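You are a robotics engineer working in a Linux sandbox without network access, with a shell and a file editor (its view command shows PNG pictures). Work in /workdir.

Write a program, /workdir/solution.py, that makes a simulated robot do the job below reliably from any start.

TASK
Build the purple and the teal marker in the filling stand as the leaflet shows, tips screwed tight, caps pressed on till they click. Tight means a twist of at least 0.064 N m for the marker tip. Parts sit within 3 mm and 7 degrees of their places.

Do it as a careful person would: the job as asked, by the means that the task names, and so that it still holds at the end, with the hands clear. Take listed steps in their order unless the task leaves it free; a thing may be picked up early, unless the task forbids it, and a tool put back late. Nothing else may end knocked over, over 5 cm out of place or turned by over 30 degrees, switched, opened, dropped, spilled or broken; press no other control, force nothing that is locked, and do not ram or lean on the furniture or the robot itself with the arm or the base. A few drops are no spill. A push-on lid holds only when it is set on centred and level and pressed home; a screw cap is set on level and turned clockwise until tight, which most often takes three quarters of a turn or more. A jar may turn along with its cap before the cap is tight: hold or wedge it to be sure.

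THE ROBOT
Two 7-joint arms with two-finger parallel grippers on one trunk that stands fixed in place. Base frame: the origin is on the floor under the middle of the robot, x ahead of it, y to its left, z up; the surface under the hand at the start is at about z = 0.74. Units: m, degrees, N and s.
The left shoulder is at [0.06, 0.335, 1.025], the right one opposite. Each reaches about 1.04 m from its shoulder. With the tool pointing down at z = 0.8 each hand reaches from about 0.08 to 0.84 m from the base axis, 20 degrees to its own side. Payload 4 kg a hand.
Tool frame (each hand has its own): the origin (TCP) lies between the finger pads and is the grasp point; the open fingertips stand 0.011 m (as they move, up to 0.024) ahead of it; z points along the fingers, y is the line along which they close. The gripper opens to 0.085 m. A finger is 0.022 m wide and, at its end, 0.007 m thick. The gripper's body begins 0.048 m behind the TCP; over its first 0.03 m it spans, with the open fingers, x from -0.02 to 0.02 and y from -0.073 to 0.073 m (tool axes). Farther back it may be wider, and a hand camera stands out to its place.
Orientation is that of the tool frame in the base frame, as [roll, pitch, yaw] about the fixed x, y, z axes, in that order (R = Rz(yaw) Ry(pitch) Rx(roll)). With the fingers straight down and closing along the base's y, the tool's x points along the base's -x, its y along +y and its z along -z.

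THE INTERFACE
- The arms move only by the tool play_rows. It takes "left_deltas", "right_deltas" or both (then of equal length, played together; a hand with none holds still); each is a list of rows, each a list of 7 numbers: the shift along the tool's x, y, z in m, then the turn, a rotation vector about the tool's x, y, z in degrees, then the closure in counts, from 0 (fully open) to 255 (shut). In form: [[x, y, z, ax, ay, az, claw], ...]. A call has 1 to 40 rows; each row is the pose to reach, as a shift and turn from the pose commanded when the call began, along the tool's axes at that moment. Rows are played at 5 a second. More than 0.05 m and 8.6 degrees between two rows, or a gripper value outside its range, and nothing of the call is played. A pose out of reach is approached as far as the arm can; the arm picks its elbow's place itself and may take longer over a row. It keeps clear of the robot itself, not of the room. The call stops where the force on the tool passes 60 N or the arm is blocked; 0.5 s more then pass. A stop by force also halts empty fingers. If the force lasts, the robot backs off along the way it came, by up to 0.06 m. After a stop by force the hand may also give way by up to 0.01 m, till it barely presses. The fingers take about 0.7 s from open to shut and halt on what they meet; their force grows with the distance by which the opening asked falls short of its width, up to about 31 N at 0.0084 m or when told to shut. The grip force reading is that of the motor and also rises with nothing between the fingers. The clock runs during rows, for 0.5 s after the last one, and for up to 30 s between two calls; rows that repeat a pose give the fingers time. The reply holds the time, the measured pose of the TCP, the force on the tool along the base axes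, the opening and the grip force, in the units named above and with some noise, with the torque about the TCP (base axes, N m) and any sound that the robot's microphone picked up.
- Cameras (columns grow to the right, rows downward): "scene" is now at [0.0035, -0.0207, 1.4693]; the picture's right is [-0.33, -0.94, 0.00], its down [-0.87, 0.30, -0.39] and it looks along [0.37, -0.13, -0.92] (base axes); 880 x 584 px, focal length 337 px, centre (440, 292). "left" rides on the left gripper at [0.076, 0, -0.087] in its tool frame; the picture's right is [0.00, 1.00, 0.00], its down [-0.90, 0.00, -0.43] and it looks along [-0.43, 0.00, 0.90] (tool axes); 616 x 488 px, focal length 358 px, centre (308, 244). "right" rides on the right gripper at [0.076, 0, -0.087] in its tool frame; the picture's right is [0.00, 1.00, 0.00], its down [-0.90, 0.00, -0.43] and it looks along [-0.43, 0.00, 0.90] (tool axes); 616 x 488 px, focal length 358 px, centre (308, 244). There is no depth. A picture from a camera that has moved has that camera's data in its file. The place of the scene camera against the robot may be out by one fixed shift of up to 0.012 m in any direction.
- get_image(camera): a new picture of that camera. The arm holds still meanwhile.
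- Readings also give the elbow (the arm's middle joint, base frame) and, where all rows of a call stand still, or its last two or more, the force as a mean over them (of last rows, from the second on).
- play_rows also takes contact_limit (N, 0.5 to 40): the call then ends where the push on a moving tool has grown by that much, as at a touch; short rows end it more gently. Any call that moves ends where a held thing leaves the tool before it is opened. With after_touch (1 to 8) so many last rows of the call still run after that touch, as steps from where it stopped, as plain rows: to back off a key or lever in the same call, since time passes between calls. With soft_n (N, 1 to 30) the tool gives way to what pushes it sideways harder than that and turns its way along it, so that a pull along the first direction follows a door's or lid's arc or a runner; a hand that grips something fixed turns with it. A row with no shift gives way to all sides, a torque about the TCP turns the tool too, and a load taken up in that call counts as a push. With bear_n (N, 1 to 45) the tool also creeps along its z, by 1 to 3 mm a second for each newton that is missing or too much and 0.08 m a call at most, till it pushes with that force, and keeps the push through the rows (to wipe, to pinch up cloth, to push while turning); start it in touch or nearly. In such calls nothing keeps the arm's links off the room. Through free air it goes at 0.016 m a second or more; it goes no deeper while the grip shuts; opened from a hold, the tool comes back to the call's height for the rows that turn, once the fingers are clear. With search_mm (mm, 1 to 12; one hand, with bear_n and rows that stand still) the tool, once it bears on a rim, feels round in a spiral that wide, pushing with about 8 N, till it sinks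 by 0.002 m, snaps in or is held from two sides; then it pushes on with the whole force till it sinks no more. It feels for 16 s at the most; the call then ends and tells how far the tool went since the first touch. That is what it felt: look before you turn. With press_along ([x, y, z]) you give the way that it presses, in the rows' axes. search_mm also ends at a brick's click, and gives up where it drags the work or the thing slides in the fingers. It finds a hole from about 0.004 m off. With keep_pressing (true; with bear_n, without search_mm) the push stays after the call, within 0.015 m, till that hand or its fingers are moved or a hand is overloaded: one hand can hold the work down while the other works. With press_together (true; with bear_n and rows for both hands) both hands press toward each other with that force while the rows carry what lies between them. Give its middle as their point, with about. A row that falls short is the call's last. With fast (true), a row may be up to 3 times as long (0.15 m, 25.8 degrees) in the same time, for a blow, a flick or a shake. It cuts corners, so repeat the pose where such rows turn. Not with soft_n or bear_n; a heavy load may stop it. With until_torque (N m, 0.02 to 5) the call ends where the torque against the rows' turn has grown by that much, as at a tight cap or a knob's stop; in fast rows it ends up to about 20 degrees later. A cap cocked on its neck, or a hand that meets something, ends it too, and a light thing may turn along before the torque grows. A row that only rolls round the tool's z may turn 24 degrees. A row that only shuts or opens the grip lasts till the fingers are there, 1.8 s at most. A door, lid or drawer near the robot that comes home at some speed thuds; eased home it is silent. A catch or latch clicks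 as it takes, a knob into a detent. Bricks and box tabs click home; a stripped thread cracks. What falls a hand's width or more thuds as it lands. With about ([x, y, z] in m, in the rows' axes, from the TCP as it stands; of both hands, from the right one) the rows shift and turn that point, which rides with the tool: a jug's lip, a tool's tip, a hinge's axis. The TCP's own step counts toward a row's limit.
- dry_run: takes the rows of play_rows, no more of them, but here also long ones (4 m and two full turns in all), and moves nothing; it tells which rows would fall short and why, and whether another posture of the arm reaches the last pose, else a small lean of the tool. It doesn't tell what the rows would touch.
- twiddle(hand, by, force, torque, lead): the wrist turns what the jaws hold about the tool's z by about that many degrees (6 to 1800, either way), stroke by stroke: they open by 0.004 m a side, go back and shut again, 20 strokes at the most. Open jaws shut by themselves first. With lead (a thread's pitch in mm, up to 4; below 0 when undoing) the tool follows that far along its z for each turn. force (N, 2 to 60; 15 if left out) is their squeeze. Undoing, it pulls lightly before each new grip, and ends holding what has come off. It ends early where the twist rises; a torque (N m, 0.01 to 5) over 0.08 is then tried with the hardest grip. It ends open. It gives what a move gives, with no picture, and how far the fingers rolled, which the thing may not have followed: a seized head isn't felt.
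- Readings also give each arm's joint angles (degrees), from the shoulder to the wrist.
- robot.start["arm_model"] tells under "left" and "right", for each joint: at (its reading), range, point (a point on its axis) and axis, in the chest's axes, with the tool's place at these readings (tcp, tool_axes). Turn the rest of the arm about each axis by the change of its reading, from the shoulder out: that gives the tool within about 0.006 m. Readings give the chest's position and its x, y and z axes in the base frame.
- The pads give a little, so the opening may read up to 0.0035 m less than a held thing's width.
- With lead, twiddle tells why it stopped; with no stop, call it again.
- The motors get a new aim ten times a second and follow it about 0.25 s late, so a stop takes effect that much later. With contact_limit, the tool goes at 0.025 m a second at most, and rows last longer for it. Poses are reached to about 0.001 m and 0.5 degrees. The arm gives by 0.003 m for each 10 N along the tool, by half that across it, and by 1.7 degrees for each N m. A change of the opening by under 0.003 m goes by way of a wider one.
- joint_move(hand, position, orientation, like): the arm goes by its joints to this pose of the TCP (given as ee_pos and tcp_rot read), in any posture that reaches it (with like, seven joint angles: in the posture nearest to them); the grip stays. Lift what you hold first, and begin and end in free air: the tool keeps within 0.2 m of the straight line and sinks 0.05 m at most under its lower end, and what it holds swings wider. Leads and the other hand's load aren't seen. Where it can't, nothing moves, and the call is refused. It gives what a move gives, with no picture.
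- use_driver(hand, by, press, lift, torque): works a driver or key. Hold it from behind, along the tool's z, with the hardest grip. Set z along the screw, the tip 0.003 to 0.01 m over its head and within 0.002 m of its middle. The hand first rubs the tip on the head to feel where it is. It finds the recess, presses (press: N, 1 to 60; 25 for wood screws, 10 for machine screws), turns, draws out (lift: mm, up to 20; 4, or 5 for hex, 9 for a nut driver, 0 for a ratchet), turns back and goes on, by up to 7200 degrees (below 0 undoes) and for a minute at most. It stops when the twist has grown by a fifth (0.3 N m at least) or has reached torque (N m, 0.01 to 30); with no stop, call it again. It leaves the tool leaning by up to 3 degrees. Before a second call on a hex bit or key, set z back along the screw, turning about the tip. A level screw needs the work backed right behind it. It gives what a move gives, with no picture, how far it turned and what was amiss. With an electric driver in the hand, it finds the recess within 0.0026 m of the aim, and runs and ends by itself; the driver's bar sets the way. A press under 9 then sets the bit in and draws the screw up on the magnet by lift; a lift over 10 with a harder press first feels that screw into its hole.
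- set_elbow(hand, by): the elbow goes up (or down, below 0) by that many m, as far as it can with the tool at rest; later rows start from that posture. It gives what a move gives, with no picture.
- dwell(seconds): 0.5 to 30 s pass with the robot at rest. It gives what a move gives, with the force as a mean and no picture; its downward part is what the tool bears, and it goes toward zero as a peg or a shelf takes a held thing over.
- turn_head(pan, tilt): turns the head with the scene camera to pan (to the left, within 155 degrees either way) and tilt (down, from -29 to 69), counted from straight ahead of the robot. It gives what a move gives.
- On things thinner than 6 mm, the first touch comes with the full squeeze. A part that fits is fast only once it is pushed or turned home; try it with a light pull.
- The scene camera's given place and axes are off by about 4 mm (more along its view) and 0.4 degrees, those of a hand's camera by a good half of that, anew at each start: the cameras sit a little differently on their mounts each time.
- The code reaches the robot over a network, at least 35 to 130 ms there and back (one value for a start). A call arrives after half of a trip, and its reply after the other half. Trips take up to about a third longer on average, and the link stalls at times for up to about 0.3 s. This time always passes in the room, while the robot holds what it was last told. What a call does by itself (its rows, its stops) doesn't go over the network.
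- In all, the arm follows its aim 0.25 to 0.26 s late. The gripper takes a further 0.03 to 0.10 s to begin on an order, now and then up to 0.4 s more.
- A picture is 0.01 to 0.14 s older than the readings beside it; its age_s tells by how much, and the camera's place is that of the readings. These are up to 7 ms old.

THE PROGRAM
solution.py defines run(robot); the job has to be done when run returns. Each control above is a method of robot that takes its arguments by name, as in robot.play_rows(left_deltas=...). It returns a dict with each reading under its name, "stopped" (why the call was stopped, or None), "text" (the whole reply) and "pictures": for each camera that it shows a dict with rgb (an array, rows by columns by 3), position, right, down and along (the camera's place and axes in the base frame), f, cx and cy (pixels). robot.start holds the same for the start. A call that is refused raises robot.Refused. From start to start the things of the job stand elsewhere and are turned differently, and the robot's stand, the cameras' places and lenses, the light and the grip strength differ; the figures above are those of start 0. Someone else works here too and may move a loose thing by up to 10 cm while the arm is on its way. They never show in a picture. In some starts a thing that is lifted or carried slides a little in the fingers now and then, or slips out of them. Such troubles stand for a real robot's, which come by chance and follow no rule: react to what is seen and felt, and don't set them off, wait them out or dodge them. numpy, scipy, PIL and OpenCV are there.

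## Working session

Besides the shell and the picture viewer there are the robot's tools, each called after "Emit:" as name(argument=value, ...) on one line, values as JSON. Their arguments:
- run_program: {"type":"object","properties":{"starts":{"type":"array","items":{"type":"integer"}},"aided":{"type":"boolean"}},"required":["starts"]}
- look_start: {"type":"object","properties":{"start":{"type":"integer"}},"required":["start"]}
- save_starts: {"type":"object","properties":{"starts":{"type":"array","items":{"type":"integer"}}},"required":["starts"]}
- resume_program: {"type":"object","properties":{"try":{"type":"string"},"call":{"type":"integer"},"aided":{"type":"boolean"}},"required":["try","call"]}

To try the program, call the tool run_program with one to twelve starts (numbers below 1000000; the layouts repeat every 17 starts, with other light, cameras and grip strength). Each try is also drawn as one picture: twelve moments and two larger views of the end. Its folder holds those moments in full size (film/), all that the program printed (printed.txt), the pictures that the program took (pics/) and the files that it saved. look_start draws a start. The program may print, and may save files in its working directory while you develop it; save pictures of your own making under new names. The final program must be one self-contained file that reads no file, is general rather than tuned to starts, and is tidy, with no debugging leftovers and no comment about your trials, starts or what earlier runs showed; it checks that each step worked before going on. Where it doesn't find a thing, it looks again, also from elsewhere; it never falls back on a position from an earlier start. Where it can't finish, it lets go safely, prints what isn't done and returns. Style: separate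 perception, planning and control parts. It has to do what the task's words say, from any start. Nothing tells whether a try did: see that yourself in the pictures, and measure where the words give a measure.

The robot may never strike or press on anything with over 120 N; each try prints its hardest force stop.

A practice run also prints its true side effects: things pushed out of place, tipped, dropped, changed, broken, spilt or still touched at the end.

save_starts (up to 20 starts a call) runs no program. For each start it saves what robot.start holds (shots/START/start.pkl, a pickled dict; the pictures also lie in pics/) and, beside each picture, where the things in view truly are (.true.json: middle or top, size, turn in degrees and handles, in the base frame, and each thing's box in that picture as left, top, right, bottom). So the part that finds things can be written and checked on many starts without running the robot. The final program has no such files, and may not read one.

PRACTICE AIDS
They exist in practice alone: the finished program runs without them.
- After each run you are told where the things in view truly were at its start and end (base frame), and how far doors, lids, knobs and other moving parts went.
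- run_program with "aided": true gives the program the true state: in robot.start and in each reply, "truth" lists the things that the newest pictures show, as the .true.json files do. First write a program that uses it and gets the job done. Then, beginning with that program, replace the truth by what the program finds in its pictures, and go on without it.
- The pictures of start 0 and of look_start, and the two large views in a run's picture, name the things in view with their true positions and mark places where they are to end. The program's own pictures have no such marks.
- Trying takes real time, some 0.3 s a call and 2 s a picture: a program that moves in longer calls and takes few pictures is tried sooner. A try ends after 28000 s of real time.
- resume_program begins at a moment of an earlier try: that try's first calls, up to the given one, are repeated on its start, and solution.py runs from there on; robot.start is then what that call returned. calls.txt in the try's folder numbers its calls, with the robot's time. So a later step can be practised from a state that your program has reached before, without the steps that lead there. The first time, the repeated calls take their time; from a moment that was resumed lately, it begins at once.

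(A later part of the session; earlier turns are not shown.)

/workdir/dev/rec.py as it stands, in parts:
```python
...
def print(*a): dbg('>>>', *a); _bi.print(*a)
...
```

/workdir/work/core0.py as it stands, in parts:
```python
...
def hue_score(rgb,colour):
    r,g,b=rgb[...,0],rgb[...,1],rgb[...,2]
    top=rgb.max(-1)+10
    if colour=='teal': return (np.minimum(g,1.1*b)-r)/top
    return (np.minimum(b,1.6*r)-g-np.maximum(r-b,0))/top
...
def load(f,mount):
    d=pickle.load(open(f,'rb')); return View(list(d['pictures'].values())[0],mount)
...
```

View /workdir/work/a.png

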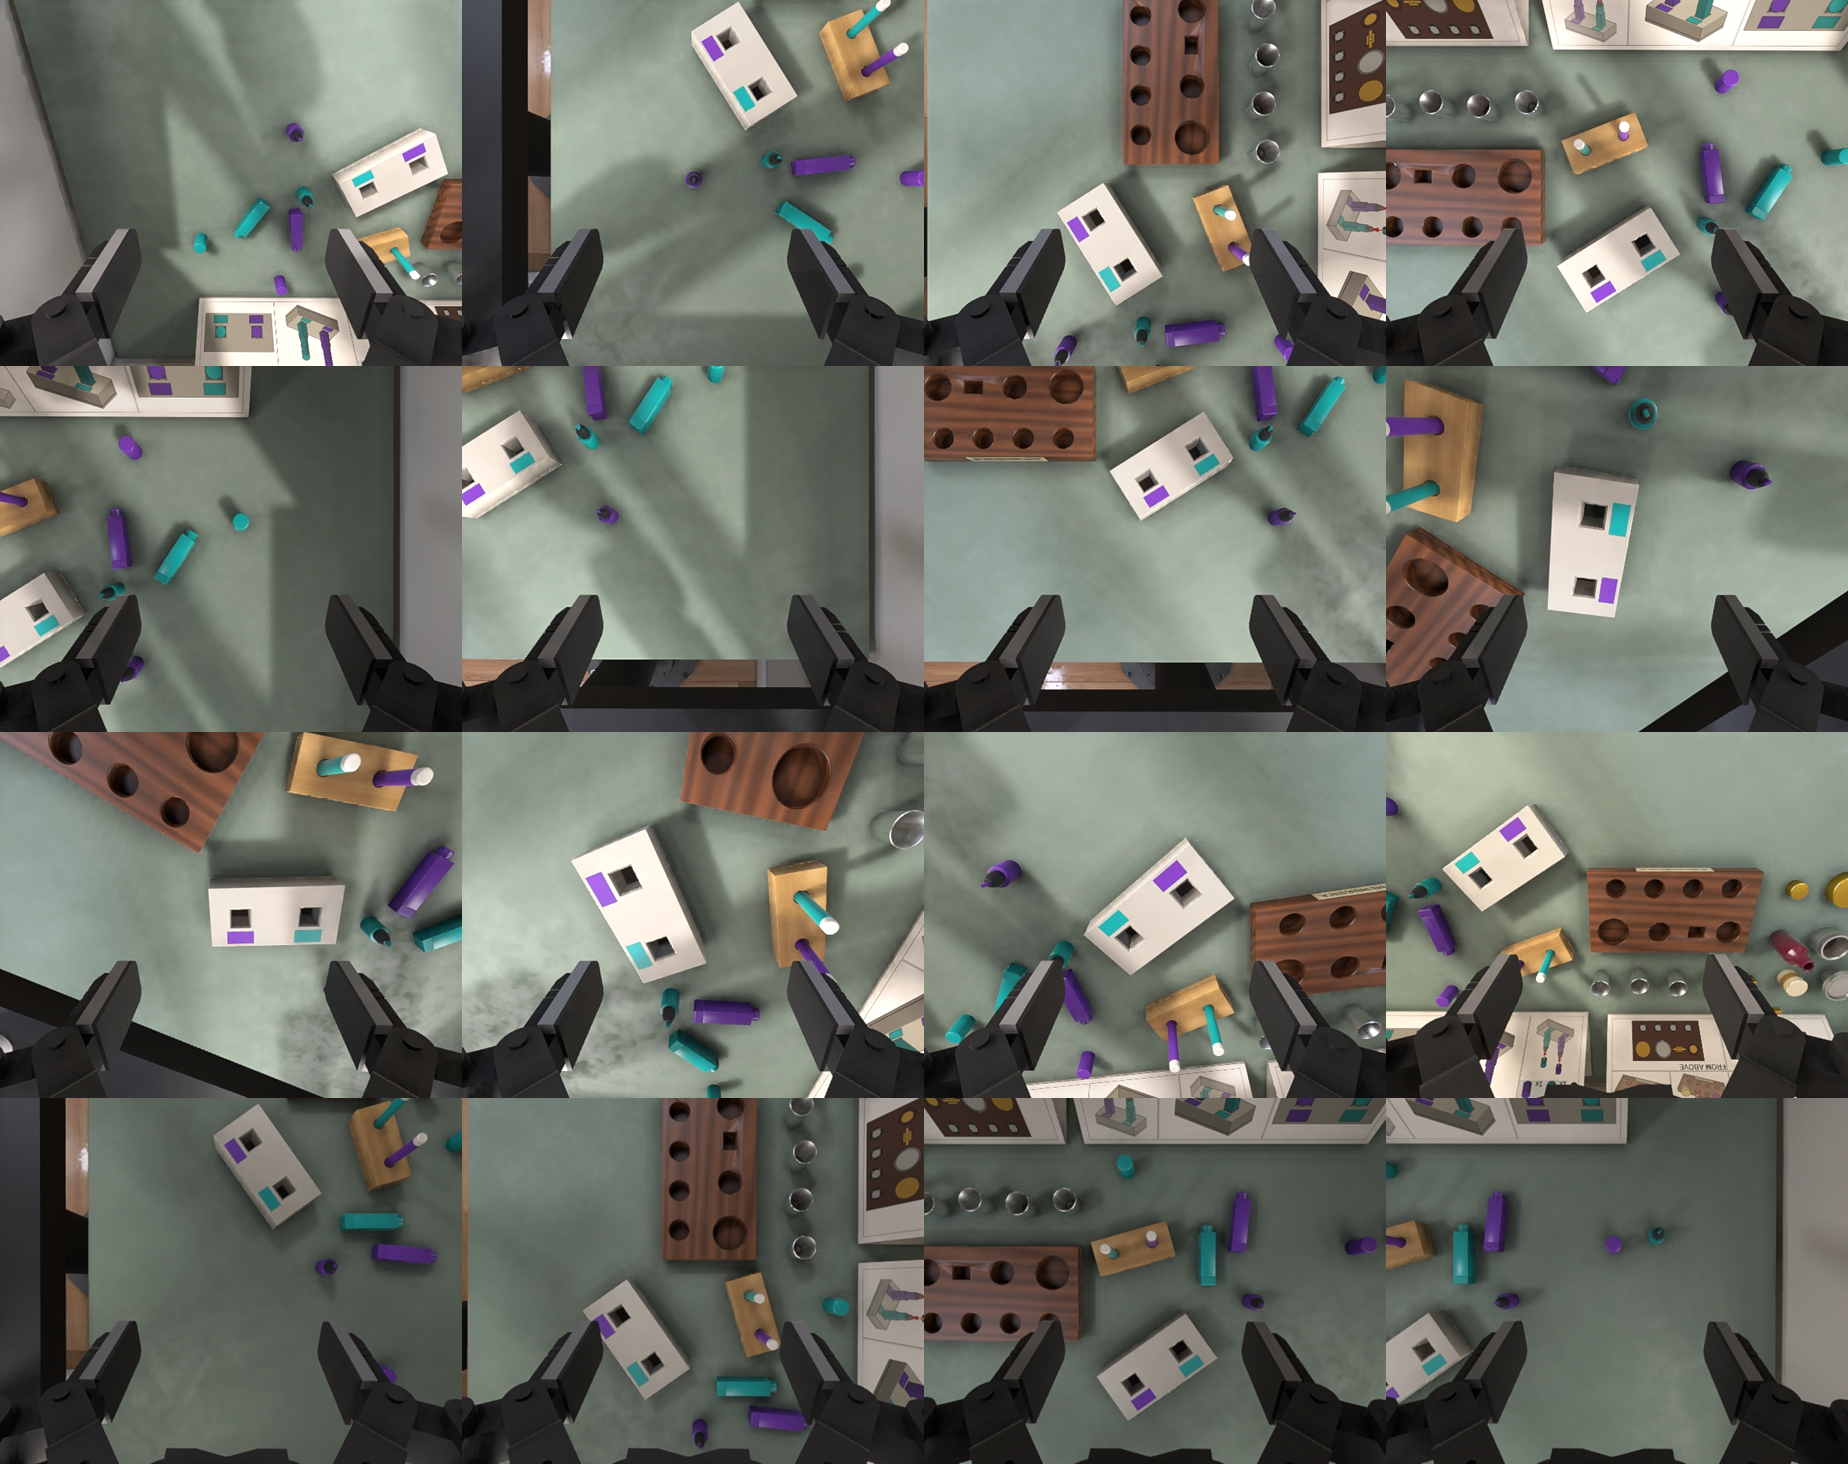

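```bash
cd /workdir; cat > work/data.py <<'E'
import pickle,glob,cv2,numpy as np,json,os
def load_run(d):
    "-> list of (call, args, reply) with rgb restored"
    log=pickle.load(open(d+'/log.pkl','rb'))
    files={c:sorted(glob.glob(f'{d}/pics/*_{c}.png')) for c in ('left','right','scene')}
    n={c:0 for c in files}
    for name,k,r in log:
        for c,p in r['pictures'].items():
            if n[c]<len(files[c]): p['file']=files[c][n[c]]; p['rgb']=cv2.imread(files[c][n[c]])[:,:,::-1].copy(); n[c]+=1
    return log
def truth(log):
    t={}
    for _,_,r in log:
        for x in r.get('truth',[]): t[(x['name'],tuple(x['centre']))]=x
    return list(t.values())
E
cat > work/t5.py <<'E'
from data import *
from core0 import hue_score
tiles=[]
for s in range(1,13):
    log=load_run(f'../runs/012_start{s}')
    pics=[r['pictures']['right'] for n,k,r in log if 'right' in r['pictures']]
    rgb=pics[3]['rgb'].astype(np.float32); b=cv2.GaussianBlur(rgb,(0,0),0.8)
    t,p=hue_score(b,'teal'),hue_score(b,'purple')
    # table stats
    allp=np.concatenate([cv2.GaussianBlur(q['rgb'].astype(np.float32),(0,0),1)[:300].reshape(-1,3) for q in pics[1:7]])
    med=np.median(allp,0); T=hue_score(allp,'teal'); P=hue_score(allp,'purple')
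    print(s,pics[0]['f'],med,'teal hist',np.histogram(T,np.arange(0,.9,.05))[0]//100,'\n      purple',np.histogram(P,np.arange(0,.9,.05))[0]//100)
    vis=np.dstack([np.clip(p/.6,0,1),np.clip(t/.6,0,1),np.clip(np.maximum(p,t)/.6,0,1)])*255
    tiles.append(np.hstack([pics[3]['rgb'][:330,150:],vis[:330,150:]]).astype(np.uint8))
im=np.vstack([np.hstack(tiles[i:i+3]) for i in range(0,12,3)])
cv2.imwrite('a.png',cv2.resize(im[:,:,::-1],None,fx=.7,fy=.7,interpolation=cv2.INTER_AREA))
E
cd work; python3 t5.py
```

```text
1 357.9 [72.96118  73.14848  60.379845] teal hist [1273   57   10    9   10    8    8    9   14   18   17   25   32   14
    6    0    0] 
      purple [ 6  6  8  7  7  8 11 18 24 35 30  9  2  0  0  0  0]
2 357.9 [70.234055 76.855515 69.62192 ] teal hist [ 638 2321 4843   18   14   15   12   11   14   18   23   20   20   24
   34    7    0] 
      purple [152  11  10  12   9   8   9  16  19  27  35  55   3   0   0   0   0]
3 357.9 [122.362274 124.51112  114.35736 ] teal hist [2353 5235   24   12   11    9    8    9   14   12   15   13   17   26
   33   25    0] 
      purple [ 67 156  18  11   8   7   8  11  12  21  30  66  11   0   0   0   0]
4 357.9 [80.430664 87.13816  79.895515] teal hist [1838 2918 3208   16   12   13   10    9   11   16   20   19   27   34
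   26    0    0] 
      purple [137  73  10  10  11   8   8  11  18  27  40  33   4   0   0   0   0]
5 357.9 [ 89.98976 104.53312  96.5685 ] teal hist [2145  522 5709 1012   16   13   12   11   13   17   22   19   21   30
   46    6    0] 
      purple [195  24  12  12  13  10  11  15  25  32  38  40   0   0   0   0   0]
6 357.9 [76.660324 71.809006 60.14146 ] teal hist [302  45 132  10   5   6   7   9   9  12   9  10  16  21  25  34   4] 
      purple [102   9   5   5   6   6   7   9  13  18  20  69  22   0   0   0   0]
7 357.9 [77.28865  77.89868  65.974045] teal hist [980 634 292   9   9  10   8   8  10  15  19  16  19  25  17   4   1] 
      purple [81  8  8  9  8  8  8 12 19 26 29 52  7  0  0  0  0]
8 357.9 [81.59286 98.14029 97.00543] teal hist [1427  839  757 6598   17   14   14   12   13   18   21   19   29   35
   14    0    0] 
      purple [3158  167   58   12   12   12   10   16   36   63   54    0    0    0
    0    0    0]
9 357.9 [92.07338  96.164764 87.41875 ] teal hist [1330 5720   16   13   13   11    9   11   18   21   20   24   26   32
   16    0    0] 
      purple [137   9   8  11   9   7   9  16  17  24  34  51   1   0   0   0   0]
10 357.9 [82.11371  90.064514 81.73621 ] teal hist [1433 3545 2435   18   14   14   11   11   15   16   21   18   30   49
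   15    6    0] 
      purple [147  10  10  10  10   8   9  13  17  24  38  25   0   0   0   0   0]
11 357.9 [86.01458 91.68067 83.02162] teal hist [ 262 7306   43   11   10   10    8    9   10   10   14   12   15   38
   30    3    0] 
      purple [109  64  10  11   8   7   8   9  11  19  25  57   1   0   0   0   0]
12 357.9 [79.486404 91.201645 90.02601 ] teal hist [1643  186 7309  196   16   14   11   10   12   12   15   22   26   37
    4    0    0] 
      purple [2701  145   67   11   11   10    9   11   15   27   64    8    0    0
    0    0    0]
```

View /workdir/work/a.png

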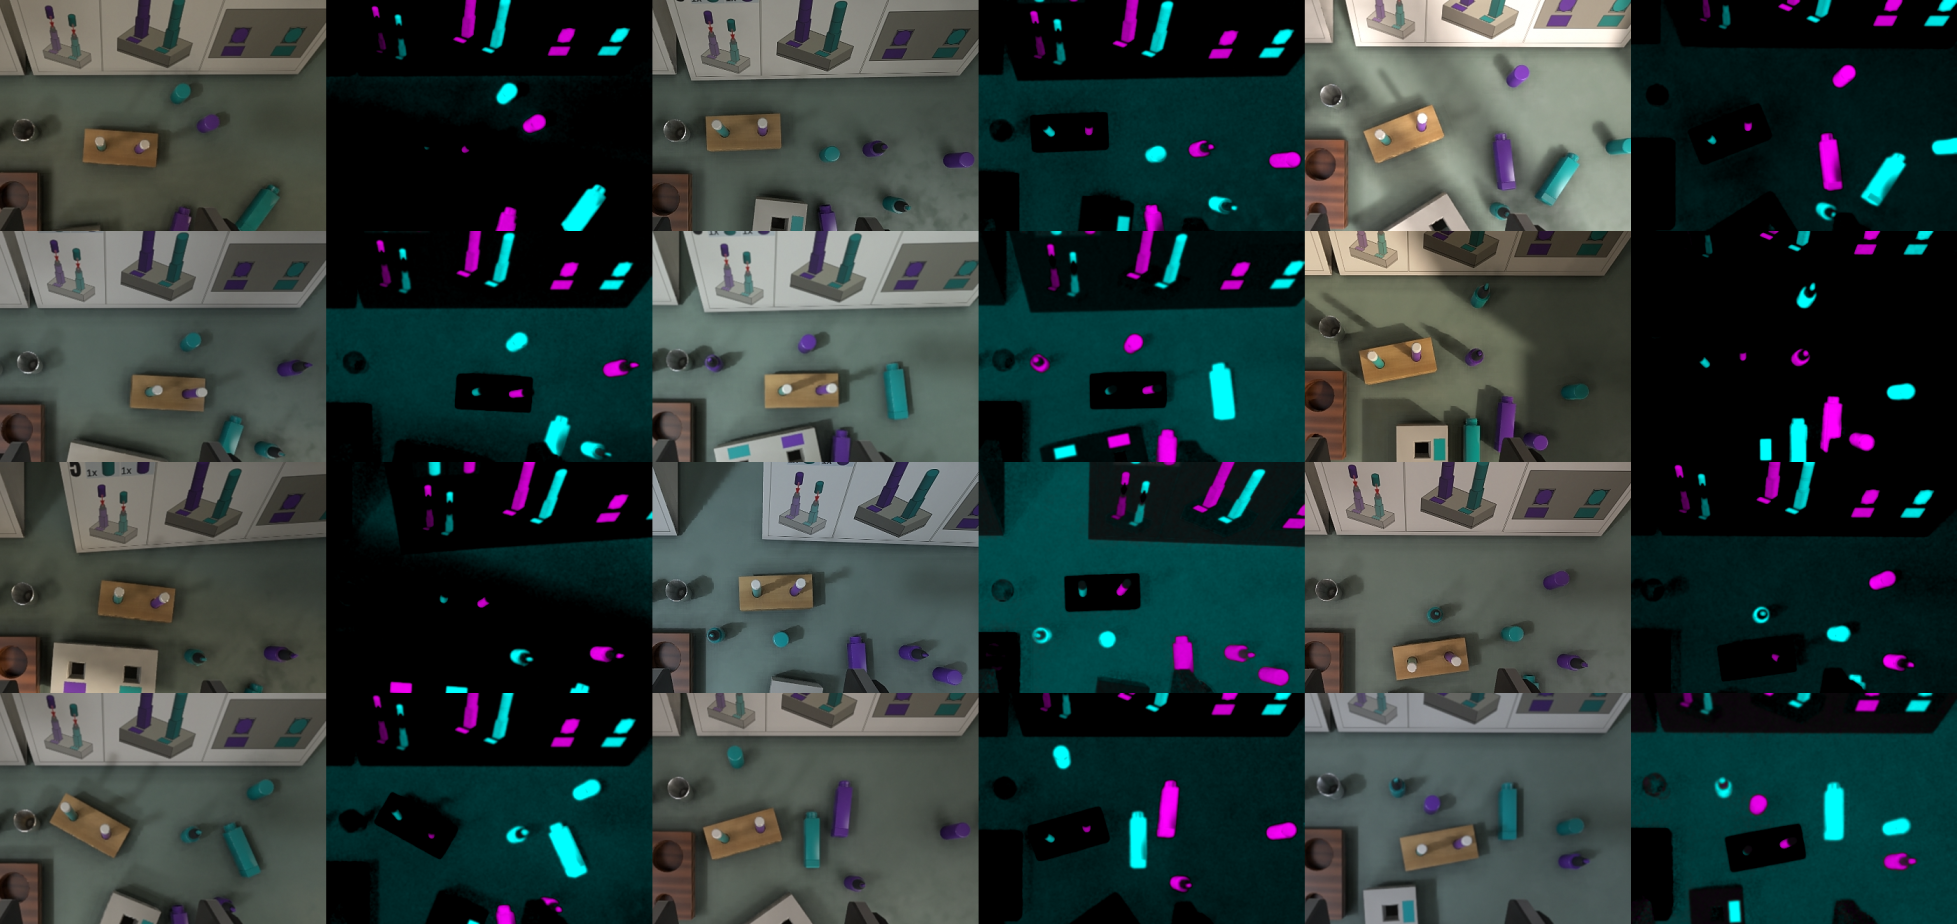

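```bash
cd /workdir/work; cat > t6.py <<'E'
from data import *
tiles=[]
def chroma(rgb):
    l=np.log(rgb+6); return np.stack([l[...,1]-(l[...,0]+l[...,2])/2,l[...,0]-l[...,2]],-1)
for s in (1,3,6,7,8,12):
    log=load_run(f'../runs/012_start{s}')
    pics=[r['pictures']['right'] for n,k,r in log if 'right' in r['pictures']]
    C=[chroma(cv2.GaussianBlur(q['rgb'].astype(np.float32),(0,0),1.2)) for q in pics]
    med=np.median(np.concatenate([c[:300].reshape(-1,2) for c in C[:7]]),0); print(s,med)
    for i in (3,5,9):
        d=C[i]-med
        m=(np.abs(d[...,0])<0.035)&(np.abs(d[...,1])<0.2)
        g=np.clip(128+d[...,0]*1200,0,255)
        tiles.append(np.hstack([np.dstack([g,g,g]),np.where(m[...,None],pics[i]['rgb'],[255,0,0])]).astype(np.uint8))
im=np.vstack([np.hstack(tiles[i:i+3]) for i in range(0,18,3)])
cv2.imwrite('a.png',cv2.resize(im[:,:,::-1],None,fx=.5,fy=.5,interpolation=cv2.INTER_AREA))
E
python3 t6.py
```

```text
1 [0.10697222 0.17803574]
3 [0.08046055 0.03113699]
6 [0.10741043 0.13677979]
7 [0.10813475 0.1216774 ]
8 [ 0.09749556 -0.16815352]
12 [ 0.07862329 -0.13548946]
```

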